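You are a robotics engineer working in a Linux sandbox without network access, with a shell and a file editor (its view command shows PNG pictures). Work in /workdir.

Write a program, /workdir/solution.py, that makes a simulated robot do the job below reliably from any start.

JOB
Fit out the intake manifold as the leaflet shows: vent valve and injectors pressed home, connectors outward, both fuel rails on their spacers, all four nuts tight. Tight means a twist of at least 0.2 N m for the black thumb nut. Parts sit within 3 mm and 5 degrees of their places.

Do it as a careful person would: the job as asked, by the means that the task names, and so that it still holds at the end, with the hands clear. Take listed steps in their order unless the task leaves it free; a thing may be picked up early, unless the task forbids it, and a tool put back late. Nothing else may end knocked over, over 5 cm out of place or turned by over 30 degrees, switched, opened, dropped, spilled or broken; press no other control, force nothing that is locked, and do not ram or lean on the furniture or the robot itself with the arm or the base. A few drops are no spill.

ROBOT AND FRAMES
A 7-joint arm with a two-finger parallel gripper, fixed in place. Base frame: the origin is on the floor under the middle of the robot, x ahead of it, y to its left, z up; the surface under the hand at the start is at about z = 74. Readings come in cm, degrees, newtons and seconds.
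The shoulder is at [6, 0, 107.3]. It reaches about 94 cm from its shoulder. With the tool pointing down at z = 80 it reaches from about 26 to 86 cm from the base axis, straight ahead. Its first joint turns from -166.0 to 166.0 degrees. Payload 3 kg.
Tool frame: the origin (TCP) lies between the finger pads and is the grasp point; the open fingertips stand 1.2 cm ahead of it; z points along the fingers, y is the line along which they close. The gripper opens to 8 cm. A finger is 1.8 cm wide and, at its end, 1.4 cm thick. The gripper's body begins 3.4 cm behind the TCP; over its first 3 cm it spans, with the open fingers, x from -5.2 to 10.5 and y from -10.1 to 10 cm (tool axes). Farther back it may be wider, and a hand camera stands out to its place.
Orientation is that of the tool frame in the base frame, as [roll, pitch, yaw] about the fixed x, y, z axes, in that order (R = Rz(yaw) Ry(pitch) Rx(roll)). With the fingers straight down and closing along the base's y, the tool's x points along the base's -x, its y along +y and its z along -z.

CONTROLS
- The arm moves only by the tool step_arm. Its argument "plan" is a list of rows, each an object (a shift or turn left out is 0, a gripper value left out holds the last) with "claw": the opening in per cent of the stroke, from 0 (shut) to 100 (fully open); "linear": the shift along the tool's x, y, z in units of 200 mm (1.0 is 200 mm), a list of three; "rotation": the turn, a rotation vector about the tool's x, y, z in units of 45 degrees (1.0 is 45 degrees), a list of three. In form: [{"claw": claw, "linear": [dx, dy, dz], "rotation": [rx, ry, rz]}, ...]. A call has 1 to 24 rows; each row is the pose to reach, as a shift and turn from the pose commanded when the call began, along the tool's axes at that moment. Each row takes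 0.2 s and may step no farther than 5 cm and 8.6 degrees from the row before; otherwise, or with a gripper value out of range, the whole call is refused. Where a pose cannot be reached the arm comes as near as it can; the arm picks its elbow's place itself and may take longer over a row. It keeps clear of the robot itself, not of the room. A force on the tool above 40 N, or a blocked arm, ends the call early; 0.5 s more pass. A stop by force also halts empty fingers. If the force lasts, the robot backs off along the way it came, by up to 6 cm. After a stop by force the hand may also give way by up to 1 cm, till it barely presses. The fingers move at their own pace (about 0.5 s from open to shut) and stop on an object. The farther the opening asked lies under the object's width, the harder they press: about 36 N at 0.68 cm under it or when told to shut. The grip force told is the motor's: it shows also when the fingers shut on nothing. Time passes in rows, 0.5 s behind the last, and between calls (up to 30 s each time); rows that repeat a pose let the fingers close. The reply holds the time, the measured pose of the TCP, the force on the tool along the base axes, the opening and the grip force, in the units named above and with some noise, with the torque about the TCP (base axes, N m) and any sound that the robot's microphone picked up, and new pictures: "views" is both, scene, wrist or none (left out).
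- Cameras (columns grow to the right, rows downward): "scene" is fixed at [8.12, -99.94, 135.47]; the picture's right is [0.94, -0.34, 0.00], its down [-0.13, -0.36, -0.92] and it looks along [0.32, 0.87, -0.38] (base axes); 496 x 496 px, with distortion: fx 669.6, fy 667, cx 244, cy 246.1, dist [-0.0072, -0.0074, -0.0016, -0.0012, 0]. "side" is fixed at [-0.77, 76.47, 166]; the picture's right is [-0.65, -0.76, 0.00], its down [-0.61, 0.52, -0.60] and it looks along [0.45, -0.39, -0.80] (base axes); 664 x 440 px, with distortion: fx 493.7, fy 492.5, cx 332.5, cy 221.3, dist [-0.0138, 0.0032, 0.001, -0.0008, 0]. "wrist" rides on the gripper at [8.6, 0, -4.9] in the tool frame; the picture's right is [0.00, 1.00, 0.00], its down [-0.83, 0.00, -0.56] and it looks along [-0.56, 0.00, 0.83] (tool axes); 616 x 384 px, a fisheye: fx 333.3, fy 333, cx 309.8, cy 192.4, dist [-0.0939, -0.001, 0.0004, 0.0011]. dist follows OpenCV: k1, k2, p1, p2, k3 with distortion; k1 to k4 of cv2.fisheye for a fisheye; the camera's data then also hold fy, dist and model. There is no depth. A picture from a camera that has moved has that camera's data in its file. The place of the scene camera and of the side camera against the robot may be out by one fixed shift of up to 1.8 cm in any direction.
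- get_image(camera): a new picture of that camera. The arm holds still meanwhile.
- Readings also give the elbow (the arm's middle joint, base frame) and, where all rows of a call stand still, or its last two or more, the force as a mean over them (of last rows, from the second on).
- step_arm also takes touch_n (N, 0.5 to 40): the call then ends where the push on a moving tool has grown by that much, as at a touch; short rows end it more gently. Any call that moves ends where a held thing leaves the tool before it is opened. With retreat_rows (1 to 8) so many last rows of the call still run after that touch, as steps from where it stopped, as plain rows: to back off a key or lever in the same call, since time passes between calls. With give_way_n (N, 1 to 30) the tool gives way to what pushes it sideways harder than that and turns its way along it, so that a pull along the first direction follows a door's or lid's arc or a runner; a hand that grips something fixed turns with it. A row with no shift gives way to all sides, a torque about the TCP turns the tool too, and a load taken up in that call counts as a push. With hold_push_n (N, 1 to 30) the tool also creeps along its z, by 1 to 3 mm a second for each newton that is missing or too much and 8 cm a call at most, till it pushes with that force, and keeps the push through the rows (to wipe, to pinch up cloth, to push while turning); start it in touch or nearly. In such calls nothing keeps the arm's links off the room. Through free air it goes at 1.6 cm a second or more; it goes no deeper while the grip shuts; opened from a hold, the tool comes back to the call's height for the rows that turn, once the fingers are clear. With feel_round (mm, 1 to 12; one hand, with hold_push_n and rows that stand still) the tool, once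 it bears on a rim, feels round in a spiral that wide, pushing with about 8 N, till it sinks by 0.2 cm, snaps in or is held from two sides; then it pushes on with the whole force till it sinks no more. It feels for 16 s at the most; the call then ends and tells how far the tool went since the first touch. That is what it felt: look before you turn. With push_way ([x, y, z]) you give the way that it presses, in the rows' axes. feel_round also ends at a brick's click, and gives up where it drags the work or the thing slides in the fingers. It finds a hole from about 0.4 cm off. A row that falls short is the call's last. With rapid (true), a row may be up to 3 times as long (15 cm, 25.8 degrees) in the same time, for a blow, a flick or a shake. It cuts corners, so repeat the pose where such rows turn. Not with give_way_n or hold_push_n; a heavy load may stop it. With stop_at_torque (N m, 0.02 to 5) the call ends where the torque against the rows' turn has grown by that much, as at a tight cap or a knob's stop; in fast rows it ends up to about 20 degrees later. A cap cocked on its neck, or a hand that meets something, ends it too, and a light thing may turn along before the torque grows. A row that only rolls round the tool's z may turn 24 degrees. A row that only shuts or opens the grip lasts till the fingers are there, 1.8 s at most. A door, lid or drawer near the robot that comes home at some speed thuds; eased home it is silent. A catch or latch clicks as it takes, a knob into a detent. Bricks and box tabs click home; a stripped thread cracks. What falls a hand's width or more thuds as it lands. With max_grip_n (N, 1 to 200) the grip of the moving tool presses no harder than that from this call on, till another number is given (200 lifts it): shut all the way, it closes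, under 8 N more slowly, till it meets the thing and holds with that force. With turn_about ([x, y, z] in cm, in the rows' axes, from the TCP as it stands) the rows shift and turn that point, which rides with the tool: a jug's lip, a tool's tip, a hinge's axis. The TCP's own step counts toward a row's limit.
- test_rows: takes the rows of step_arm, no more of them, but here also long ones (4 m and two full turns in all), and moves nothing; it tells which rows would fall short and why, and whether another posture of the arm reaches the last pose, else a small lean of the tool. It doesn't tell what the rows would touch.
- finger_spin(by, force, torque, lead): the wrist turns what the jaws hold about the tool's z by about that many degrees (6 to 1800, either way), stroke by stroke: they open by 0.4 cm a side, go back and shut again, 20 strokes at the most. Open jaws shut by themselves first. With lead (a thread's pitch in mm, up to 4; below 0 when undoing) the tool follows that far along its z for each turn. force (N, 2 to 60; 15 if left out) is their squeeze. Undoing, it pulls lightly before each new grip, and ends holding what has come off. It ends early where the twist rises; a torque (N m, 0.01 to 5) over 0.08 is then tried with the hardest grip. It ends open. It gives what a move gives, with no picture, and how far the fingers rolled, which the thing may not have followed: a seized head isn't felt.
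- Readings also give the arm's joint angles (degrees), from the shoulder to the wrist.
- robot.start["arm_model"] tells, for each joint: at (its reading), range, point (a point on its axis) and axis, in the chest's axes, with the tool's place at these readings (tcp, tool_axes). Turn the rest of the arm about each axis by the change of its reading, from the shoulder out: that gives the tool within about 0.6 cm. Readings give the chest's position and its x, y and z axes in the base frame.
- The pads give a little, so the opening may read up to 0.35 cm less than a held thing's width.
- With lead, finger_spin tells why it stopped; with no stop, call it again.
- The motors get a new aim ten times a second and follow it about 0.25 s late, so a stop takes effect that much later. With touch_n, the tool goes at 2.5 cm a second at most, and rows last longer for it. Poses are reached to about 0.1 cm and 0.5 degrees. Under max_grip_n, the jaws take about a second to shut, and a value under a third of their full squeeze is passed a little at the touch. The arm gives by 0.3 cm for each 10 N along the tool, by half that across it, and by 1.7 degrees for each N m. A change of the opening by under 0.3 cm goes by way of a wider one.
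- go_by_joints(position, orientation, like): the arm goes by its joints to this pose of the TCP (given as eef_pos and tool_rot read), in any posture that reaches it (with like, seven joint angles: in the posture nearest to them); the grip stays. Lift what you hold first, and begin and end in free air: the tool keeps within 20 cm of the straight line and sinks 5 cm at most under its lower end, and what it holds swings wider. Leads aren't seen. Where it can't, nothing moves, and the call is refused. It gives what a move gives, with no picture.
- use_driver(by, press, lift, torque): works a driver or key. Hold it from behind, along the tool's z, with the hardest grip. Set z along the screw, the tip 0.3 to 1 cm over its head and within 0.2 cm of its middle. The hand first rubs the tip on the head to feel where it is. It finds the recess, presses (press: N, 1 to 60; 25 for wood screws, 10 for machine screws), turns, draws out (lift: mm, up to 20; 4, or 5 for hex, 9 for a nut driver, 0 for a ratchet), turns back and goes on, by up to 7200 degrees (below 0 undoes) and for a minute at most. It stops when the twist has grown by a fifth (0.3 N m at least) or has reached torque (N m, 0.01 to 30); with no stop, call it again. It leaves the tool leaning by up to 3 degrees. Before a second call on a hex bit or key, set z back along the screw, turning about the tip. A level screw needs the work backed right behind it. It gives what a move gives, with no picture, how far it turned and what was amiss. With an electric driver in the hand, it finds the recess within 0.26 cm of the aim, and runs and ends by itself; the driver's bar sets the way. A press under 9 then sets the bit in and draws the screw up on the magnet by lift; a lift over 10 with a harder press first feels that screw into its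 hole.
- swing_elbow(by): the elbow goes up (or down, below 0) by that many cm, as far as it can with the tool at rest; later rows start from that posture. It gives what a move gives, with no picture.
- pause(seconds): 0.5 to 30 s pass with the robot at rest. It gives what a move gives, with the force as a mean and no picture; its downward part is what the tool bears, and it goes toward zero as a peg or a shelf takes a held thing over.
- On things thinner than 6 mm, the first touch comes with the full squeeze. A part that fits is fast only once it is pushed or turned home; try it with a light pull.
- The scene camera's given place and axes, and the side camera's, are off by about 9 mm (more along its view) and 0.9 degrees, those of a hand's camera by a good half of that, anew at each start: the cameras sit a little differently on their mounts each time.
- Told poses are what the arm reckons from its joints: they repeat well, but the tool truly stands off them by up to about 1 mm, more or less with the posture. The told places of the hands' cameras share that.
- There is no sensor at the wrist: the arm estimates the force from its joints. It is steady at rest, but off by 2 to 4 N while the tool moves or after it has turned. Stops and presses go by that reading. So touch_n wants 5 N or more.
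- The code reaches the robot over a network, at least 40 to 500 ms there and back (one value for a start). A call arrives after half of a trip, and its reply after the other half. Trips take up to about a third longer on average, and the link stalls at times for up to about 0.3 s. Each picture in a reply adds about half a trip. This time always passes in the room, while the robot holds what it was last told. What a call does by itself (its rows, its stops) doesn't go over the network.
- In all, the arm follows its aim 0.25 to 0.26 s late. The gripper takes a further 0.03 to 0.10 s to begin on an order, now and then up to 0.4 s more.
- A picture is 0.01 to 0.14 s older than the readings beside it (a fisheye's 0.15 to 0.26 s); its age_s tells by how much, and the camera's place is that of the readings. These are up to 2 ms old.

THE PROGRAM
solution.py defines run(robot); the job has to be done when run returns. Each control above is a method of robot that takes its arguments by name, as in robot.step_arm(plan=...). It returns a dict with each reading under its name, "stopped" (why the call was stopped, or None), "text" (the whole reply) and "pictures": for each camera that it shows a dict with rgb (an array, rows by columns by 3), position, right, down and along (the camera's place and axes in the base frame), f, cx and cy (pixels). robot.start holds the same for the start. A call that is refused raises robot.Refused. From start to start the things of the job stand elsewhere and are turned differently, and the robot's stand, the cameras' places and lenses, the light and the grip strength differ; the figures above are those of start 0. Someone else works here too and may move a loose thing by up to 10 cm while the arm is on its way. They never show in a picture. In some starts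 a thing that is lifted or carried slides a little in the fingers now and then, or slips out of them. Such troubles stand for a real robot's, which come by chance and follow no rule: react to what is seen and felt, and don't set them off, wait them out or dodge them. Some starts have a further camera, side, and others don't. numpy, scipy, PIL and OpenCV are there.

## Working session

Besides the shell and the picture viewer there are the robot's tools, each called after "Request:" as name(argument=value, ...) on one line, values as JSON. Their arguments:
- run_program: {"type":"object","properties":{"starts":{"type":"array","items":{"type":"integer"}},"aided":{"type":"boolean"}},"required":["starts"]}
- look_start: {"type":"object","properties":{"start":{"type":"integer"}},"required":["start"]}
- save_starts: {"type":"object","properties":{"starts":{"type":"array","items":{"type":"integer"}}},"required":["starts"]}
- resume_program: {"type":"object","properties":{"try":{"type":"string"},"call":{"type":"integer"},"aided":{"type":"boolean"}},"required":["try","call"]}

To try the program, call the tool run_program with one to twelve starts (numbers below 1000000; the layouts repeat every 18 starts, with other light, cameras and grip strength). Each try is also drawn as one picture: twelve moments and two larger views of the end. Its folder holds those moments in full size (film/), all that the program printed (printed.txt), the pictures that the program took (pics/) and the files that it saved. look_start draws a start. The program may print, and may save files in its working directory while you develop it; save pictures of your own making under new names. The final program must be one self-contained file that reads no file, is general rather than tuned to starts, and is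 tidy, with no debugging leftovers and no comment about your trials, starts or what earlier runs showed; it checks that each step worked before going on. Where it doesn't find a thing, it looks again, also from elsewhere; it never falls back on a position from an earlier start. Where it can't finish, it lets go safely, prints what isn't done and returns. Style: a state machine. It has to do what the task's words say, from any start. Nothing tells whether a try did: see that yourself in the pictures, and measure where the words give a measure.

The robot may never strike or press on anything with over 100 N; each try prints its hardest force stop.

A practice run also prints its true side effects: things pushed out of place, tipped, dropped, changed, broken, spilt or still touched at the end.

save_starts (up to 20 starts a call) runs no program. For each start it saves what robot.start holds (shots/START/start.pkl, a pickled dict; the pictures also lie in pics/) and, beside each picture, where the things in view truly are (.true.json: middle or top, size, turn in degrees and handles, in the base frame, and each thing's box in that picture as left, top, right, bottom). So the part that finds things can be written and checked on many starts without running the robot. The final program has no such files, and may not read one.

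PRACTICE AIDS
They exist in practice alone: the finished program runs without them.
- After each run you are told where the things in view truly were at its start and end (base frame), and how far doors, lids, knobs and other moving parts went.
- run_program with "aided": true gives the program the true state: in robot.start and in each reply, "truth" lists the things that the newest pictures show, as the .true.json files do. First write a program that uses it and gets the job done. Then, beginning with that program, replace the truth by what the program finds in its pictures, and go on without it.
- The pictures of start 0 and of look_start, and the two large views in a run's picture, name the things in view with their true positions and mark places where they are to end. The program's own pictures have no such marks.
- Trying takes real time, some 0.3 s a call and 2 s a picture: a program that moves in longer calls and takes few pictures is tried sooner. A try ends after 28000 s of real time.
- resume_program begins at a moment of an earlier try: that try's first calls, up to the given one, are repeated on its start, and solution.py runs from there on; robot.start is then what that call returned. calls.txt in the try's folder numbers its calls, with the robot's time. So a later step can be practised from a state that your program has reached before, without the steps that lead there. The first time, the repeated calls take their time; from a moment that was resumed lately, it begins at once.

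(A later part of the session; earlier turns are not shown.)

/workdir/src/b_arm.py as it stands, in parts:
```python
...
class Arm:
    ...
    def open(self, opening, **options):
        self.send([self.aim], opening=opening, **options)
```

Request:
run_program(starts=[206,207,208,209,210,211,212,213,214,215,216,217])

```text
start 206: the program ran to its end; ended at 2341 s after 699 calls; force stops 0; side effects: none; picture: runs/039_start206/film.png
truly, at the start (base frame, cm): rail spacer middle [87.6, -2.6, 75.5], turned 100.0 degrees; rail spacer middle [81.6, 9.4, 75.5], turned 96.0 degrees; rail spacer middle [63.7, 27.9, 75.5], turned -18.0 degrees; rail spacer middle [78.7, 14.2, 75.5], turned 152.0 degrees; fuel rail middle [53.8, 48.2, 75.2], turned -45.0 degrees; fuel rail middle [84.6, 15.6, 75.2], turned -44.0 degrees; fuel injector middle [26.8, 47.4, 74.9], turned -142.0 degrees; fuel injector middle [39.2, 52.9, 74.9], turned -175.0 degrees; fuel injector middle [19.8, 42.6, 74.9], turned 143.0 degrees; fuel injector middle [35.3, 15.8, 74.9], turned 74.0 degrees; fuel injector middle [18.5, 29.3, 74.9], turned 87.0 degrees; fuel injector middle [54.9, 38.0, 74.9], turned -170.0 degrees; fuel injector middle [45.5, 43.7, 74.9], turned -34.0 degrees; fuel injector middle [26.5, 56.8, 74.9], turned 30.0 degrees; black thumb nut middle [41.6, 8.1, 74.8], turned 118.0 degrees; black thumb nut middle [65.8, -5.6, 75.6], turned 153.0 degrees
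truly, at the end (base frame, cm): rail spacer middle [56.8, 4.3, 84.5], turned 114.0 degrees; rail spacer middle [67.9, 15.3, 84.5], turned 105.0 degrees; rail spacer middle [52.1, 31.1, 84.5], turned -6.0 degrees; rail spacer middle [41.0, 20.1, 84.5], turned -158.0 degrees; fuel rail middle [60.8, 24.1, 85.6], turned 135.0 degrees; fuel rail middle [48.0, 11.3, 85.6], turned -45.0 degrees; fuel injector middle [58.5, -2.0, 82.3], turned -45.0 degrees; fuel injector middle [58.3, 29.4, 82.3], turned 135.0 degrees; fuel injector middle [42.7, 13.8, 82.3], turned -44.0 degrees; fuel injector middle [66.2, 21.5, 82.3], turned 135.0 degrees; fuel injector middle [74.1, 13.6, 82.3], turned 135.0 degrees; fuel injector middle [50.4, 37.3, 82.3], turned 133.0 degrees; fuel injector middle [34.8, 21.7, 82.3], turned -45.0 degrees; fuel injector middle [50.6, 5.9, 82.3], turned -43.0 degrees; black thumb nut middle [41.0, 20.1, 87.6], turned -165.0 degrees; black thumb nut middle [56.8, 4.2, 87.6], turned 149.0 degrees
The manifold is fitted out.

start 207: the program ran to its end; ended at 2418 s after 688 calls; force stops 0; side effects: none; picture: runs/039_start207/film.png
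truly, at the start (base frame, cm): rail spacer middle [59.2, 39.4, 75.5], turned 82.0 degrees; rail spacer middle [65.0, 17.6, 76.3], turned 135.0 degrees; rail spacer middle [84.6, 31.4, 75.5], turned 155.0 degrees; rail spacer middle [85.3, 12.2, 75.5], turned 131.0 degrees; fuel rail middle [46.3, 63.0, 75.2], turned -45.0 degrees; fuel rail middle [78.3, 30.1, 75.2], turned -45.0 degrees; fuel injector middle [13.7, 41.8, 74.9], turned 66.0 degrees; fuel injector middle [23.1, 31.2, 74.9], turned 176.0 degrees; fuel injector middle [37.7, 61.7, 74.9], turned -114.0 degrees; fuel injector middle [16.6, 36.1, 74.9], turned 21.0 degrees; fuel injector middle [12.4, 57.4, 74.9], turned 117.0 degrees; fuel injector middle [20.6, 65.5, 74.9], turned 153.0 degrees; fuel injector middle [47.7, 52.9, 74.9], turned 51.0 degrees; fuel injector middle [46.1, 73.9, 74.9], turned 42.0 degrees; black thumb nut middle [39.6, 14.0, 74.8], turned 116.0 degrees; black thumb nut middle [47.1, 8.4, 74.8], turned -178.0 degrees
truly, at the end (base frame, cm): rail spacer middle [45.0, 45.3, 84.5], turned 156.0 degrees; rail spacer middle [60.7, 29.4, 84.5], turned 155.0 degrees; rail spacer middle [49.8, 18.4, 84.5], turned 154.0 degrees; rail spacer middle [34.0, 34.2, 84.5], turned 167.0 degrees; fuel rail middle [53.8, 38.2, 85.6], turned 135.0 degrees; fuel rail middle [40.9, 25.4, 85.6], turned -45.0 degrees; fuel injector middle [51.4, 12.2, 82.3], turned -45.0 degrees; fuel injector middle [67.0, 27.8, 82.3], turned 135.0 degrees; fuel injector middle [43.5, 20.1, 82.3], turned -45.0 degrees; fuel injector middle [51.2, 43.6, 82.3], turned 135.0 degrees; fuel injector middle [35.6, 28.0, 82.3], turned -45.0 degrees; fuel injector middle [59.1, 35.7, 82.3], turned 135.0 degrees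; fuel injector middle [27.7, 35.9, 82.3], turned -45.0 degrees; fuel injector middle [43.3, 51.5, 82.3], turned 135.0 degrees; black thumb nut middle [34.0, 34.2, 87.6], turned 167.0 degrees; black thumb nut middle [49.8, 18.4, 87.6], turned -167.0 degrees
The manifold is fitted out.

start 208: the program ran to its end; ended at 2518 s after 723 calls; force stops 0; side effects: none; picture: runs/039_start208/film.png
truly, at the start (base frame, cm): rail spacer middle [38.8, -29.1, 75.5], turned -103.0 degrees; rail spacer middle [45.3, -53.8, 76.3], turned -66.0 degrees; rail spacer middle [58.9, -42.4, 75.5], turned -53.0 degrees; rail spacer middle [56.0, -71.7, 75.5], turned 167.0 degrees; fuel rail middle [75.5, 9.4, 75.2], turned -94.0 degrees; fuel rail middle [76.3, -49.2, 75.2], turned -90.0 degrees; fuel injector middle [48.2, 23.9, 74.9], turned 100.0 degrees; fuel injector middle [58.2, 21.5, 74.9], turned 51.0 degrees; fuel injector middle [65.9, 3.3, 74.9], turned 131.0 degrees; fuel injector middle [40.8, 15.0, 74.9], turned 169.0 degrees; fuel injector middle [40.6, 0.7, 74.9], turned 163.0 degrees; fuel injector middle [89.2, 7.3, 74.9], turned -20.0 degrees; fuel injector middle [69.7, 23.1, 74.9], turned 84.0 degrees; fuel injector middle [37.8, 5.6, 74.9], turned -5.0 degrees; black thumb nut middle [66.1, -60.1, 74.8], turned 91.0 degrees; black thumb nut middle [68.3, -47.1, 74.8], turned 52.0 degrees
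truly, at the end (base frame, cm): rail spacer middle [48.2, -32.2, 84.5], turned -92.0 degrees; rail spacer middle [48.2, -9.9, 84.5], turned -19.0 degrees; rail spacer middle [63.8, -32.2, 84.5], turned -24.0 degrees; rail spacer middle [63.9, -9.8, 84.5], turned 169.0 degrees; fuel rail middle [65.1, -21.0, 85.6], turned 90.0 degrees; fuel rail middle [46.9, -21.0, 85.6], turned -90.0 degrees; fuel injector middle [45.0, -37.8, 82.3], turned -88.0 degrees; fuel injector middle [67.0, -37.8, 82.3], turned 91.0 degrees; fuel injector middle [45.0, -4.2, 82.3], turned -90.0 degrees; fuel injector middle [67.0, -4.2, 82.3], turned 90.0 degrees; fuel injector middle [45.0, -15.4, 82.3], turned -90.0 degrees; fuel injector middle [67.0, -26.6, 82.3], turned 90.0 degrees; fuel injector middle [67.0, -15.4, 82.3], turned 90.0 degrees; fuel injector middle [45.0, -26.6, 82.3], turned -90.0 degrees; black thumb nut middle [63.8, -9.8, 87.6], turned 102.0 degrees; black thumb nut middle [63.8, -32.2, 87.6], turned 24.0 degrees
The manifold is fitted out.

start 209: the program ran to its end; ended at 2493 s after 730 calls; force stops 1, the hardest at 40 N; side effects: none; picture: runs/039_start209/film.png
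truly, at the start (base frame, cm): rail spacer middle [39.6, -36.1, 75.5], turned -109.0 degrees; rail spacer middle [36.7, -13.1, 75.5], turned 48.0 degrees; rail spacer middle [19.3, -25.8, 75.5], turned 23.0 degrees; rail spacer middle [29.9, -38.0, 76.3], turned -115.0 degrees; fuel rail middle [86.5, -16.2, 75.2], turned 48.0 degrees; fuel rail middle [48.1, -51.8, 75.2], turned -134.0 degrees; fuel injector middle [84.3, 16.0, 74.9], turned -77.0 degrees; fuel injector middle [61.9, 15.8, 74.9], turned 13.0 degrees; fuel injector middle [88.5, 7.0, 74.9], turned -67.0 degrees; fuel injector middle [65.5, -0.2, 77.3], turned -69.0 degrees; fuel injector middle [59.5, 8.4, 75.5], turned 162.0 degrees; fuel injector middle [49.6, -1.0, 74.9], turned 175.0 degrees; fuel injector middle [81.2, -8.2, 74.9], turned -52.0 degrees; fuel injector middle [76.6, 21.5, 74.9], turned 39.0 degrees; black thumb nut middle [29.9, -58.2, 74.8], turned 67.0 degrees; black thumb nut middle [10.1, -44.0, 74.8], turned -132.0 degrees
truly, at the end (base frame, cm): rail spacer middle [50.7, -32.5, 84.5], turned -67.0 degrees; rail spacer middle [39.6, -21.5, 84.5], turned -72.0 degrees; rail spacer middle [66.5, -16.6, 84.5], turned 70.0 degrees; rail spacer middle [55.4, -5.6, 84.5], turned -63.0 degrees; fuel rail middle [46.6, -12.7, 85.6], turned -135.0 degrees; fuel rail middle [59.5, -25.5, 85.6], turned 45.0 degrees; fuel injector middle [41.3, -15.2, 82.3], turned -135.0 degrees; fuel injector middle [49.0, -38.7, 82.3], turned 45.0 degrees; fuel injector middle [64.8, -22.9, 82.3], turned 45.0 degrees; fuel injector middle [33.4, -23.1, 82.3], turned -135.0 degrees; fuel injector middle [56.9, -30.8, 82.3], turned 45.0 degrees; fuel injector middle [57.1, 0.6, 82.3], turned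 -136.0 degrees; fuel injector middle [72.7, -15.0, 82.3], turned 45.0 degrees; fuel injector middle [49.2, -7.3, 82.3], turned -135.0 degrees; black thumb nut middle [66.5, -16.7, 87.6], turned 86.0 degrees; black thumb nut middle [55.4, -5.6, 87.6], turned -75.0 degrees
The manifold is fitted out.

start 210: the program ran to its end; ended at 2270 s after 666 calls; force stops 0; side effects: none; picture: runs/039_start210/film.png
truly, at the start (base frame, cm): rail spacer middle [62.0, 14.7, 76.3], turned -139.0 degrees; rail spacer middle [65.9, -3.7, 75.5], turned 137.0 degrees; rail spacer middle [67.0, 13.9, 76.3], turned 132.0 degrees; rail spacer middle [59.0, 6.1, 76.3], turned 45.0 degrees; fuel rail middle [40.8, 62.9, 75.2], turned -47.0 degrees; fuel rail middle [77.4, 21.6, 75.2], turned 138.0 degrees; fuel injector middle [14.9, 30.2, 74.9], turned 140.0 degrees; fuel injector middle [31.5, 61.4, 74.9], turned 56.0 degrees; fuel injector middle [22.5, 32.3, 76.9], turned 129.0 degrees; fuel injector middle [3.6, 43.7, 74.9], turned 167.0 degrees; fuel injector middle [14.7, 60.2, 74.9], turned -130.0 degrees; fuel injector middle [6.9, 61.7, 74.9], turned 117.0 degrees; fuel injector middle [13.8, 37.2, 74.9], turned -106.0 degrees; fuel injector middle [42.6, 53.8, 75.4], turned 100.0 degrees; black thumb nut middle [61.6, -5.1, 74.8], turned 38.0 degrees; black thumb nut middle [52.7, -5.3, 74.8], turned 125.0 degrees
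truly, at the end (base frame, cm): rail spacer middle [53.7, 29.5, 84.5], turned -124.0 degrees; rail spacer middle [26.8, 34.2, 84.5], turned -154.0 degrees; rail spacer middle [37.9, 45.2, 84.5], turned -171.0 degrees; rail spacer middle [42.7, 18.4, 84.5], turned 74.0 degrees; fuel rail middle [33.9, 25.4, 85.6], turned -45.0 degrees; fuel rail middle [46.7, 38.2, 85.6], turned 135.0 degrees; fuel injector middle [44.2, 43.6, 82.3], turned 135.0 degrees; fuel injector middle [60.0, 27.8, 82.3], turned 135.0 degrees; fuel injector middle [36.2, 51.5, 82.3], turned 135.0 degrees; fuel injector middle [44.4, 12.2, 82.3], turned -45.0 degrees; fuel injector middle [28.6, 28.0, 82.3], turned -45.0 degrees; fuel injector middle [36.5, 20.1, 82.3], turned -45.0 degrees; fuel injector middle [52.1, 35.7, 82.3], turned 134.0 degrees; fuel injector middle [20.7, 35.9, 82.3], turned -45.0 degrees; black thumb nut middle [37.9, 45.2, 87.6], turned 70.0 degrees; black thumb nut middle [53.7, 29.4, 87.6], turned 142.0 degrees
The manifold is fitted out.

start 211: the program ran to its end; ended at 2536 s after 673 calls; force stops 0; side effects: none; picture: runs/039_start211/film.png
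truly, at the start (base frame, cm): rail spacer middle [67.2, -23.2, 75.5], turned -89.0 degrees; rail spacer middle [40.7, -48.1, 75.5], turned -178.0 degrees; rail spacer middle [46.6, -27.6, 75.5], turned 177.0 degrees; rail spacer middle [50.6, -32.9, 76.3], turned -143.0 degrees; fuel rail middle [72.2, 16.8, 75.2], turned -90.0 degrees; fuel rail middle [72.3, -35.8, 75.2], turned -91.0 degrees; fuel injector middle [36.4, 3.0, 74.9], turned -178.0 degrees; fuel injector middle [32.6, 14.2, 74.9], turned 1.0 degrees; fuel injector middle [66.2, 11.4, 74.9], turned 63.0 degrees; fuel injector middle [34.0, 29.1, 74.9], turned 12.0 degrees; fuel injector middle [62.0, 30.1, 74.9], turned -21.0 degrees; fuel injector middle [66.9, 4.1, 74.9], turned -11.0 degrees; fuel injector middle [80.3, 21.2, 74.9], turned 7.0 degrees; fuel injector middle [63.9, 18.3, 74.9], turned 70.0 degrees; black thumb nut middle [36.2, -16.7, 74.8], turned -17.0 degrees; black thumb nut middle [64.1, -33.8, 74.8], turned -50.0 degrees
truly, at the end (base frame, cm): rail spacer middle [58.8, -17.2, 84.5], turned -82.0 degrees; rail spacer middle [43.1, 5.2, 84.5], turned -110.0 degrees; rail spacer middle [43.2, -17.1, 84.5], turned -157.0 degrees; rail spacer middle [58.8, 5.2, 84.5], turned -107.0 degrees; fuel rail middle [60.1, -6.0, 85.6], turned 90.0 degrees; fuel rail middle [41.9, -6.0, 85.6], turned -90.0 degrees; fuel injector middle [40.0, -0.4, 82.3], turned -90.0 degrees; fuel injector middle [40.0, -11.6, 82.3], turned -90.0 degrees; fuel injector middle [62.0, -22.8, 82.3], turned 90.0 degrees; fuel injector middle [62.0, -0.4, 82.3], turned 90.0 degrees; fuel injector middle [62.0, -11.6, 82.3], turned 90.0 degrees; fuel injector middle [62.0, 10.8, 82.3], turned 90.0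 degrees; fuel injector middle [40.0, -22.8, 82.3], turned -90.0 degrees; fuel injector middle [40.0, 10.8, 82.3], turned -90.0 degrees; black thumb nut middle [43.2, -17.2, 87.6], turned 79.0 degrees; black thumb nut middle [58.8, -17.2, 87.6], turned -52.0 degrees
The manifold is fitted out.

start 212: the program ran to its end; ended at 2501 s after 692 calls; force stops 0; side effects: none; picture: runs/039_start212/film.png
truly, at the start (base frame, cm): rail spacer middle [73.0, 22.4, 75.5], turned -172.0 degrees; rail spacer middle [53.5, -3.6, 75.5], turned -98.0 degrees; rail spacer middle [65.2, 4.2, 75.5], turned 68.0 degrees; rail spacer middle [67.3, 8.0, 75.5], turned -139.0 degrees; fuel rail middle [47.9, 55.3, 75.2], turned -49.0 degrees; fuel rail middle [83.8, 19.9, 75.2], turned -47.0 degrees; fuel injector middle [31.6, 17.3, 74.9], turned 160.0 degrees; fuel injector middle [10.3, 34.0, 74.9], turned -167.0 degrees; fuel injector middle [14.2, 49.0, 74.9], turned -111.0 degrees; fuel injector middle [17.8, 30.0, 74.9], turned 62.0 degrees; fuel injector middle [35.8, 42.7, 76.8], turned 173.0 degrees; fuel injector middle [27.8, 57.6, 74.9], turned 128.0 degrees; fuel injector middle [24.6, 25.8, 74.9], turned 141.0 degrees; fuel injector middle [39.7, 50.3, 74.9], turned 32.0 degrees; black thumb nut middle [84.6, 9.8, 74.8], turned 167.0 degrees; black thumb nut middle [76.3, 18.0, 74.8], turned 50.0 degrees
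truly, at the end (base frame, cm): rail spacer middle [48.5, 34.6, 84.5], turned -153.0 degrees; rail spacer middle [37.4, 23.6, 84.5], turned 5.0 degrees; rail spacer middle [53.3, 7.7, 84.5], turned 87.0 degrees; rail spacer middle [64.3, 18.8, 84.5], turned -117.0 degrees; fuel rail middle [57.4, 27.6, 85.6], turned 135.0 degrees; fuel rail middle [44.5, 14.8, 85.6], turned -45.0 degrees; fuel injector middle [47.1, 9.5, 82.3], turned -45.0 degrees; fuel injector middle [55.0, 1.5, 82.3], turned -45.0 degrees; fuel injector middle [46.9, 40.9, 82.3], turned 135.0 degrees; fuel injector middle [54.8, 33.0, 82.3], turned 135.0 degrees; fuel injector middle [62.7, 25.0, 82.3], turned 134.0 degrees; fuel injector middle [39.2, 17.4, 82.3], turned -46.0 degrees; fuel injector middle [70.5, 17.2, 82.3], turned 139.0 degrees; fuel injector middle [31.3, 25.3, 82.3], turned -45.0 degrees; black thumb nut middle [64.3, 18.8, 87.6], turned 143.0 degrees; black thumb nut middle [37.5, 23.6, 87.6], turned -36.0 degrees
The manifold is fitted out.

start 213: the program ran to its end; ended at 2299 s after 698 calls; force stops 3, the hardest at 40 N; side effects: none; picture: runs/039_start213/film.png
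truly, at the start (base frame, cm): rail spacer middle [36.3, -33.1, 75.5], turned -39.0 degrees; rail spacer middle [50.0, -47.7, 76.3], turned -170.0 degrees; rail spacer middle [35.7, -59.3, 75.5], turned 97.0 degrees; rail spacer middle [33.0, -41.1, 75.5], turned -36.0 degrees; fuel rail middle [73.9, -0.8, 75.2], turned -89.0 degrees; fuel rail middle [72.7, -48.5, 75.2], turned 94.0 degrees; fuel injector middle [35.2, -4.8, 74.9], turned 166.0 degrees; fuel injector middle [45.2, 21.9, 74.9], turned -8.0 degrees; fuel injector middle [54.6, 21.6, 74.9], turned -97.0 degrees; fuel injector middle [32.3, 6.3, 74.9], turned 20.0 degrees; fuel injector middle [34.5, -14.9, 74.9], turned -57.0 degrees; fuel injector middle [65.4, 1.9, 74.9], turned 77.0 degrees; fuel injector middle [65.6, -4.6, 74.9], turned -40.0 degrees; fuel injector middle [66.0, 11.1, 74.9], turned -122.0 degrees; black thumb nut middle [63.5, -58.8, 74.8], turned -11.0 degrees; black thumb nut middle [64.5, -48.3, 74.8], turned -108.0 degrees
truly, at the end (base frame, cm): rail spacer middle [43.3, -32.2, 84.5], turned -10.0 degrees; rail spacer middle [58.7, -9.8, 84.5], turned -132.0 degrees; rail spacer middle [43.2, -9.8, 84.5], turned 155.0 degrees; rail spacer middle [58.8, -32.2, 84.5], turned -5.0 degrees; fuel rail middle [41.9, -21.0, 85.6], turned -90.0 degrees; fuel rail middle [60.1, -21.0, 85.6], turned 90.0 degrees; fuel injector middle [40.0, -4.2, 82.3], turned -90.0 degrees; fuel injector middle [62.0, -4.2, 82.3], turned 90.0 degrees; fuel injector middle [40.0, -15.4, 82.3], turned -90.0 degrees; fuel injector middle [62.0, -15.4, 82.3], turned 92.0 degrees; fuel injector middle [62.0, -37.8, 82.3], turned 90.0 degrees; fuel injector middle [40.0, -26.6, 82.3], turned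 -90.0 degrees; fuel injector middle [62.0, -26.6, 82.3], turned 90.0 degrees; fuel injector middle [40.0, -37.8, 82.3], turned -90.0 degrees; black thumb nut middle [58.8, -9.8, 87.6], turned -9.0 degrees; black thumb nut middle [58.8, -32.2, 87.6], turned -135.0 degrees
The manifold is fitted out.

start 214: the program ran to its end; ended at 2729 s after 748 calls; force stops 0; side effects: none; picture: runs/039_start214/film.png
truly, at the start (base frame, cm): rail spacer middle [77.8, -2.1, 76.3], turned 103.0 degrees; rail spacer middle [81.7, -24.5, 75.5], turned -42.0 degrees; rail spacer middle [67.4, -10.8, 75.5], turned -52.0 degrees; rail spacer middle [89.2, -6.1, 75.5], turned -146.0 degrees; fuel rail middle [50.3, 59.5, 75.2], turned 137.0 degrees; fuel rail middle [87.6, 17.5, 75.2], turned -49.0 degrees; fuel injector middle [38.6, 17.7, 74.9], turned -90.0 degrees; fuel injector middle [50.0, 53.5, 74.9], turned 118.0 degrees; fuel injector middle [32.1, 27.8, 74.9], turned -37.0 degrees; fuel injector middle [30.6, 22.6, 74.9], turned -168.0 degrees; fuel injector middle [26.7, 28.7, 75.7], turned 140.0 degrees; fuel injector middle [31.3, 56.1, 74.9], turned 156.0 degrees; fuel injector middle [18.1, 43.1, 74.9], turned -45.0 degrees; fuel injector middle [57.3, 42.9, 74.9], turned -137.0 degrees; black thumb nut middle [59.4, 0.1, 74.8], turned 60.0 degrees; black thumb nut middle [47.1, 7.7, 74.8], turned -69.0 degrees
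truly, at the end (base frame, cm): rail spacer middle [71.4, 18.9, 84.5], turned 128.0 degrees; rail spacer middle [44.6, 23.6, 84.5], turned 13.0 degrees; rail spacer middle [60.4, 7.8, 84.5], turned -26.0 degrees; rail spacer middle [55.6, 34.6, 84.5], turned -106.0 degrees; fuel rail middle [64.4, 27.6, 85.6], turned 135.0 degrees; fuel rail middle [51.6, 14.8, 85.6], turned -45.0 degrees; fuel injector middle [54.1, 9.5, 82.3], turned -45.0 degrees; fuel injector middle [61.8, 33.0, 82.3], turned 135.0 degrees; fuel injector middle [77.6, 17.1, 82.3], turned 135.0 degrees; fuel injector middle [38.3, 25.3, 82.3], turned -45.0 degrees; fuel injector middle [69.7, 25.1, 82.3], turned 135.0 degrees; fuel injector middle [46.2, 17.4, 82.3], turned -45.0 degrees; fuel injector middle [53.9, 40.9, 82.3], turned 135.0 degrees; fuel injector middle [62.0, 1.6, 82.3], turned -45.0 degrees; black thumb nut middle [44.6, 23.6, 87.6], turned -21.0 degrees; black thumb nut middle [60.4, 7.8, 87.6], turned -102.0 degrees
The manifold is fitted out.

start 215: the program ran to its end; ended at 2463 s after 709 calls; force stops 0; side effects: none; picture: runs/039_start215/film.png
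truly, at the start (base frame, cm): rail spacer middle [65.5, -22.1, 75.5], turned 162.0 degrees; rail spacer middle [65.6, 0.8, 75.5], turned 77.0 degrees; rail spacer middle [33.7, -25.5, 75.5], turned 180.0 degrees; rail spacer middle [65.6, -26.9, 75.5], turned -105.0 degrees; fuel rail middle [72.2, 26.8, 75.2], turned -90.0 degrees; fuel rail middle [71.5, -17.0, 75.2], turned -91.0 degrees; fuel injector middle [58.8, 27.1, 74.9], turned 84.0 degrees; fuel injector middle [32.7, 13.2, 75.5], turned -172.0 degrees; fuel injector middle [32.4, 32.0, 74.9], turned 71.0 degrees; fuel injector middle [63.8, 49.3, 74.9], turned 39.0 degrees; fuel injector middle [52.9, 42.8, 74.9], turned 112.0 degrees; fuel injector middle [83.2, 32.7, 74.9], turned -48.0 degrees; fuel injector middle [62.9, 37.2, 74.9], turned 1.0 degrees; fuel injector middle [65.3, 26.7, 74.9], turned -2.0 degrees; black thumb nut middle [64.3, -31.6, 74.8], turned 29.0 degrees; black thumb nut middle [60.5, -37.9, 74.8], turned -113.0 degrees
truly, at the end (base frame, cm): rail spacer middle [43.2, -7.2, 84.5], turned 177.0 degrees; rail spacer middle [58.8, -7.2, 84.5], turned 93.0 degrees; rail spacer middle [43.2, 15.1, 84.5], turned -128.0 degrees; rail spacer middle [58.7, 15.2, 84.5], turned -54.0 degrees; fuel rail middle [42.0, 4.0, 85.6], turned -90.0 degrees; fuel rail middle [60.0, 4.0, 85.6], turned 90.0 degrees; fuel injector middle [40.0, -12.8, 82.3], turned -90.0 degrees; fuel injector middle [40.0, -1.6, 82.3], turned -90.0 degrees; fuel injector middle [62.0, -12.8, 82.3], turned 90.0 degrees; fuel injector middle [62.0, 9.6, 82.3], turned 90.0 degrees; fuel injector middle [62.0, 20.8, 82.3], turned 90.0 degrees; fuel injector middle [40.0, 20.8, 82.3], turned -90.0 degrees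; fuel injector middle [62.0, -1.6, 82.3], turned 90.0 degrees; fuel injector middle [40.0, 9.6, 82.3], turned -90.0 degrees; black thumb nut middle [43.2, 15.2, 87.6], turned -96.0 degrees; black thumb nut middle [58.8, -7.2, 87.6], turned -115.0 degrees
The manifold is fitted out.

start 216: the program ran to its end; ended at 2641 s after 730 calls; force stops 0; side effects: none; picture: runs/039_start216/film.png
truly, at the start (base frame, cm): rail spacer middle [53.7, 1.7, 75.5], turned 69.0 degrees; rail spacer middle [65.6, -3.4, 75.5], turned -90.0 degrees; rail spacer middle [32.5, -15.7, 75.5], turned -60.0 degrees; rail spacer middle [61.0, -0.4, 75.5], turned -83.0 degrees; fuel rail middle [72.8, 47.8, 75.2], turned -88.0 degrees; fuel rail middle [73.2, 0.5, 75.2], turned -92.0 degrees; fuel injector middle [33.2, 40.2, 74.9], turned -81.0 degrees; fuel injector middle [34.0, 56.7, 74.9], turned 0.0 degrees; fuel injector middle [35.3, 45.8, 74.9], turned 102.0 degrees; fuel injector middle [56.9, 69.8, 74.9], turned -165.0 degrees; fuel injector middle [33.5, 28.7, 74.9], turned 109.0 degrees; fuel injector middle [64.2, 50.1, 74.9], turned 67.0 degrees; fuel injector middle [46.8, 69.3, 74.9], turned 120.0 degrees; fuel injector middle [69.5, 23.9, 74.9], turned 46.0 degrees; black thumb nut middle [55.4, -6.2, 75.6], turned 177.0 degrees; black thumb nut middle [58.8, -25.4, 74.8], turned 117.0 degrees
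truly, at the end (base frame, cm): rail spacer middle [58.8, 12.9, 84.5], turned 112.0 degrees; rail spacer middle [58.7, 35.2, 84.5], turned -66.0 degrees; rail spacer middle [43.2, 35.2, 84.5], turned 12.0 degrees; rail spacer middle [43.2, 12.8, 84.5], turned -62.0 degrees; fuel rail middle [42.0, 24.0, 85.6], turned -90.0 degrees; fuel rail middle [60.0, 24.0, 85.6], turned 90.0 degrees; fuel injector middle [62.0, 29.6, 82.3], turned 90.0 degrees; fuel injector middle [40.0, 40.8, 82.3], turned -92.0 degrees; fuel injector middle [62.0, 18.4, 82.3], turned 90.0 degrees; fuel injector middle [62.0, 40.8, 82.3], turned 92.0 degrees; fuel injector middle [62.0, 7.2, 82.3], turned 90.0 degrees; fuel injector middle [40.0, 7.3, 82.3], turned -92.0 degrees; fuel injector middle [40.0, 29.6, 82.3], turned -90.0 degrees; fuel injector middle [40.0, 18.4, 82.3], turned -90.0 degrees; black thumb nut middle [58.8, 12.8, 87.6], turned 169.0 degrees; black thumb nut middle [43.2, 35.2, 87.6], turned 161.0 degrees
The manifold is fitted out.

start 217: the program ran to its end; ended at 2417 s after 679 calls; force stops 0; side effects: none; picture: runs/039_start217/film.png
truly, at the start (base frame, cm): rail spacer middle [64.3, 4.5, 75.5], turned 89.0 degrees; rail spacer middle [68.8, 24.7, 74.8], turned -127.0 degrees; rail spacer middle [70.3, 18.3, 75.5], turned 167.0 degrees; rail spacer middle [49.8, 6.7, 75.5], turned -60.0 degrees; fuel rail middle [39.1, 70.0, 75.2], turned -45.0 degrees; fuel rail middle [74.1, 35.0, 75.2], turned -45.0 degrees; fuel injector middle [18.2, 39.1, 74.9], turned 15.0 degrees; fuel injector middle [32.0, 61.5, 76.9], turned 32.0 degrees; fuel injector middle [4.1, 71.6, 74.9], turned 2.0 degrees; fuel injector middle [21.1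, 76.8, 74.9], turned 7.0 degrees; fuel injector middle [13.1, 67.4, 74.9], turned 131.0 degrees; fuel injector middle [28.7, 72.4, 74.9], turned 134.0 degrees; fuel injector middle [8.8, 46.8, 74.9], turned -53.0 degrees; fuel injector middle [41.4, 78.9, 74.9], turned -91.0 degrees; black thumb nut middle [26.3, 28.6, 74.8], turned -56.0 degrees; black thumb nut middle [42.8, 10.5, 74.8], turned -11.0 degrees
truly, at the end (base frame, cm): rail spacer middle [26.9, 41.2, 84.5], turned 151.0 degrees; rail spacer middle [53.7, 36.6, 84.5], turned -157.0 degrees; rail spacer middle [37.9, 52.3, 84.5], turned -150.0 degrees; rail spacer middle [42.7, 25.5, 84.5], turned -27.0 degrees; fuel rail middle [33.9, 32.5, 85.6], turned -45.0 degrees; fuel rail middle [46.7, 45.3, 85.6], turned 135.0 degrees; fuel injector middle [20.7, 42.9, 82.3], turned -42.0 degrees; fuel injector middle [36.5, 27.1, 82.3], turned -44.0 degrees; fuel injector middle [28.6, 35.0, 82.3], turned -45.0 degrees; fuel injector middle [44.4, 19.2, 82.3], turned -45.0 degrees; fuel injector middle [52.1, 42.7, 82.3], turned 135.0 degrees; fuel injector middle [44.1, 50.6, 82.3], turned 135.0 degrees; fuel injector middle [60.0, 34.8, 82.3], turned 134.0 degrees; fuel injector middle [36.2, 58.6, 82.3], turned 137.0 degrees; black thumb nut middle [26.9, 41.3, 87.6], turned -75.0 degrees; black thumb nut middle [42.7, 25.5, 87.6], turned -12.0 degrees
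The manifold is fitted out.
```

```bash
cd /workdir; ls; ls runs | tail -20; ls runs/039_start206; ls runs/039_start206/pics | tail -8; cmp solution.py tmp/final_v1.py && echo same
```

```text
MUJOCO_LOG.TXT
P0.npy
P1.npy
__pycache__
an.py
build.sh
c1.py
c2.py
c3.py
c4.py
cal0.npy
cals.pkl
cals2.pkl
dr.py
dv.py
ed.py
ex
fs.py
fv.py
fv2.py
g1.py
g10.py
g11.py
g12.py
g13.py
g14.py
g15.py
g16.py
g17.py
g18.py
g19.py
g2.py
g20.py
g21.py
g22.py
g23.py
g24.py
g25.py
g26.py
g27.py
g3.py
g34.py
g35.py
g36.py
g37.py
g38.py
g39.py
g4.py
g40.py
g41.py
g42.py
g43.py
g44.py
g45.py
g46.py
g5.py
g6.py
g7.py
g8.py
g9.py
geo.py
h1.py
h2.py
h3.py
h4.py
h5.py
h6.py
jq.py
k1.py
k2.py
lg.sh
ls.py
md.py
md2.py
md3.py
mkh.py
mont.py
pics
pr.py
pv.py
runs
sh.py
shots
shp.py
solution.py
src
st.py
st2.py
st3.py
start0
sv.py
t1.py
t10.py
t11.py
t12.py
t13.py
t14.py
t15.py
t2.py
t20.py
t21.py
t3.py
t4.py
t5.py
t6.py
t7.py
t8.py
t9.py
tb.py
tj.py
tmp
tr.py
v
038_start197
038_start198
038_start199
038_start201
038_start202
038_start203
038_start204
038_start205
039_start206
039_start207
039_start208
039_start209
039_start210
039_start211
039_start212
039_start213
039_start214
039_start215
039_start216
039_start217
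calls.txt
film
film.png
pics
printed.txt
solution.py
746_wrist.json
746_wrist.png
747_wrist.json
747_wrist.png
761_wrist.json
761_wrist.png
762_wrist.json
762_wrist.png
same
```

```bash
cd /workdir; head -c 3000 runs/039_start206/calls.txt; echo; grep -c . runs/039_start2*/calls.txt; grep -i "finger_spin" runs/039_start206/calls.txt | cut -c1-400
```

```text
1 2.6 s step_arm
2 5.2 s step_arm
3 9.0 s step_arm
4 14.0 s step_arm
5 15.2 s step_arm
6 18.7 s step_arm
7 23.8 s step_arm
8 26.4 s step_arm
9 29.1 s step_arm
10 31.7 s step_arm
11 34.4 s step_arm
12 37.1 s step_arm
13 39.7 s step_arm
14 42.2 s step_arm
15 75.4 s step_arm
16 77.6 s step_arm
17 81.2 s step_arm
18 83.5 s step_arm
19 84.8 s step_arm
20 86.3 s step_arm
21 92.2 s step_arm
22 94.8 s step_arm
23 95.7 s step_arm
24 97.1 s step_arm
25 100.6 s go_by_joints
26 102.2 s step_arm
27 106.0 s go_by_joints
28 107.6 s step_arm
29 111.3 s step_arm
30 113.9 s step_arm
31 117.5 s step_arm
32 119.8 s step_arm
33 121.1 s step_arm
34 122.5 s step_arm
35 128.5 s step_arm
36 130.1 s step_arm
37 131.4 s step_arm
38 133.4 s step_arm
39 142.0 s step_arm
40 143.2 s step_arm
41 144.4 s step_arm
42 145.6 s step_arm
43 146.8 s step_arm
44 148.0 s step_arm
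45 149.2 s step_arm
46 150.4 s step_arm
47 151.8 s step_arm
48 153.2 s step_arm
49 155.8 s step_arm
50 158.5 s step_arm
51 163.4 s step_arm
52 166.6 s go_by_joints
53 168.0 s step_arm
54 171.6 s step_arm
55 173.7 s step_arm
56 175.0 s step_arm
57 176.4 s step_arm
58 183.4 s step_arm
59 188.8 s step_arm
60 190.6 s step_arm
61 191.8 s step_arm
62 194.6 s step_arm
63 195.4 s step_arm
64 197.6 s step_arm
65 201.9 s step_arm
66 203.4 s step_arm
67 204.8 s step_arm
68 207.5 s step_arm
69 210.1 s step_arm
70 211.2 s step_arm
71 212.4 s step_arm
72 213.6 s step_arm
73 214.8 s step_arm
74 216.7 s step_arm
75 218.1 s step_arm
76 223.0 s step_arm
77 225.5 s step_arm
78 230.2 s step_arm
79 232.7 s go_by_joints
80 234.1 s step_arm
81 237.7 s step_arm
82 239.5 s step_arm
83 240.8 s step_arm
84 242.2 s step_arm
85 249.0 s step_arm
86 253.2 s step_arm
87 254.4 s step_arm
88 258.6 s step_arm
89 259.9 s step_arm
90 262.1 s step_arm
91 269.0 s step_arm
92 270.4 s step_arm
93 272.0 s step_arm
94 273.4 s step_arm
95 276.2 s step_arm
96 277.4 s step_arm
97 278.6 s step_arm
98 279.8 s step_arm
99 281.0 s step_arm
100 282.2 s step_arm
101 283.4 s step_arm
102 284.8 s step_arm
103 286.2 s step_arm
104 289.9 s go_by_joints
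105 291.5 s step_arm
106 294.2 s step_arm
107 299.1 s step_arm
108 301.5 s step_arm
109 305.1 s step_arm
110 307.4 s step_arm
111 308.2 s step_arm
112 309.6 s step_arm
113 316.3 s step_arm
114 321.1 s step_arm
115 322.3 s step_arm
116 325.1 s step_arm
117 325.9 s step_arm
118 328.1 s step_arm
119 334.9 s step_arm
120 336.7 s step_arm
121 338.3 s step_arm
122 339.7 s step_arm
123 342.5 s step_arm
124 343.7 s step_arm
125 344.9 s step_arm
126 346.1 s step_arm
127 347.2 s step_arm
128 348.5 s step_arm
129 349.7 s step_arm
130 351.5 s step_arm
131 352.9 s step_arm
132 356.0 s step_arm
133 358.6 s go_by_joints
134 360.2 s step_arm
135 366.6 s step_arm
136 369.6 s step_arm
137 373.1 s go_by_joints
138 374.5 s step_arm
139 378.1 s step_arm
140 379.8 s step_arm
141 380.6 s step_arm
142 382.0 s step_arm
143 388.7 s step_arm
144 393.9 s step_arm
145 395.1 s step_arm
146 397.9 s step_arm
147 398.7 s step_arm
148 400.9 s step_arm
runs/039_start206/calls.txt:699
runs/039_start207/calls.txt:688
runs/039_start208/calls.txt:723
runs/039_start209/calls.txt:730
runs/039_start210/calls.txt:665
runs/039_start211/calls.txt:673
runs/039_start212/calls.txt:691
runs/039_start213/calls.txt:698
runs/039_start214/calls.txt:748
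runs/039_start215/calls.txt:709
runs/039_start216/calls.txt:730
runs/039_start217/calls.txt:679
509 1366.2 s finger_spin
512 1429.9 s finger_spin
515 1474.1 s finger_spin
546 1604.5 s finger_spin
549 1667.6 s finger_spin
552 1693.5 s finger_spin
579 1809.8 s finger_spin
582 1873.5 s finger_spin
585 1919.1 s finger_spin
613 2043.9 s finger_spin
616 2108.8 s finger_spin
619 2152.8 s finger_spin
636 2194.0 s finger_spin
654 2236.4 s finger_spin
672 2280.1 s finger_spin
689 2322.2 s finger_spin
```

```bash
cd /workdir; cat runs/039_start206/printed.txt; ls runs/039_start206/film; for d in runs/039_start2*; do echo $d; cat $d/printed.txt; done; python3 -c "
from PIL import Image
im=Image.open('runs/039_start206/film.png'); print(im.size)
import glob
for f in sorted(glob.glob('runs/039_start206/film/*')): print(f, Image.open(f).size)
"; wc -l src/*
```

```text
The manifold is fitted out.
00_0s.png
01_81s.png
02_121s.png
03_205s.png
04_335s.png
05_516s.png
06_720s.png
07_991s.png
08_1222s.png
09_1604s.png
10_1919s.png
11_2341s.png
runs/039_start206
The manifold is fitted out.
runs/039_start207
The manifold is fitted out.
runs/039_start208
The manifold is fitted out.
runs/039_start209
The manifold is fitted out.
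runs/039_start210
The manifold is fitted out.
runs/039_start211
The manifold is fitted out.
runs/039_start212
The manifold is fitted out.
runs/039_start213
The manifold is fitted out.
runs/039_start214
The manifold is fitted out.
runs/039_start215
The manifold is fitted out.
runs/039_start216
The manifold is fitted out.
runs/039_start217
The manifold is fitted out.
(1280, 1000)
runs/039_start206/film/00_0s.png (640, 400)
runs/039_start206/film/01_81s.png (640, 400)
runs/039_start206/film/02_121s.png (640, 400)
runs/039_start206/film/03_205s.png (640, 400)
runs/039_start206/film/04_335s.png (640, 400)
runs/039_start206/film/05_516s.png (640, 400)
runs/039_start206/film/06_720s.png (640, 400)
runs/039_start206/film/07_991s.png (640, 400)
runs/039_start206/film/08_1222s.png (640, 400)
runs/039_start206/film/09_1604s.png (640, 400)
runs/039_start206/film/10_1919s.png (640, 400)
runs/039_start206/film/11_2341s.png (640, 400)
   202 src/a_geom.py
   163 src/b_arm.py
   203 src/c_shapes.py
   153 src/d_world.py
   182 src/e_vision.py
   300 src/f_survey.py
   485 src/g_plan.py
   358 src/h_hand.py
   273 src/i_job.py
  2319 total
```

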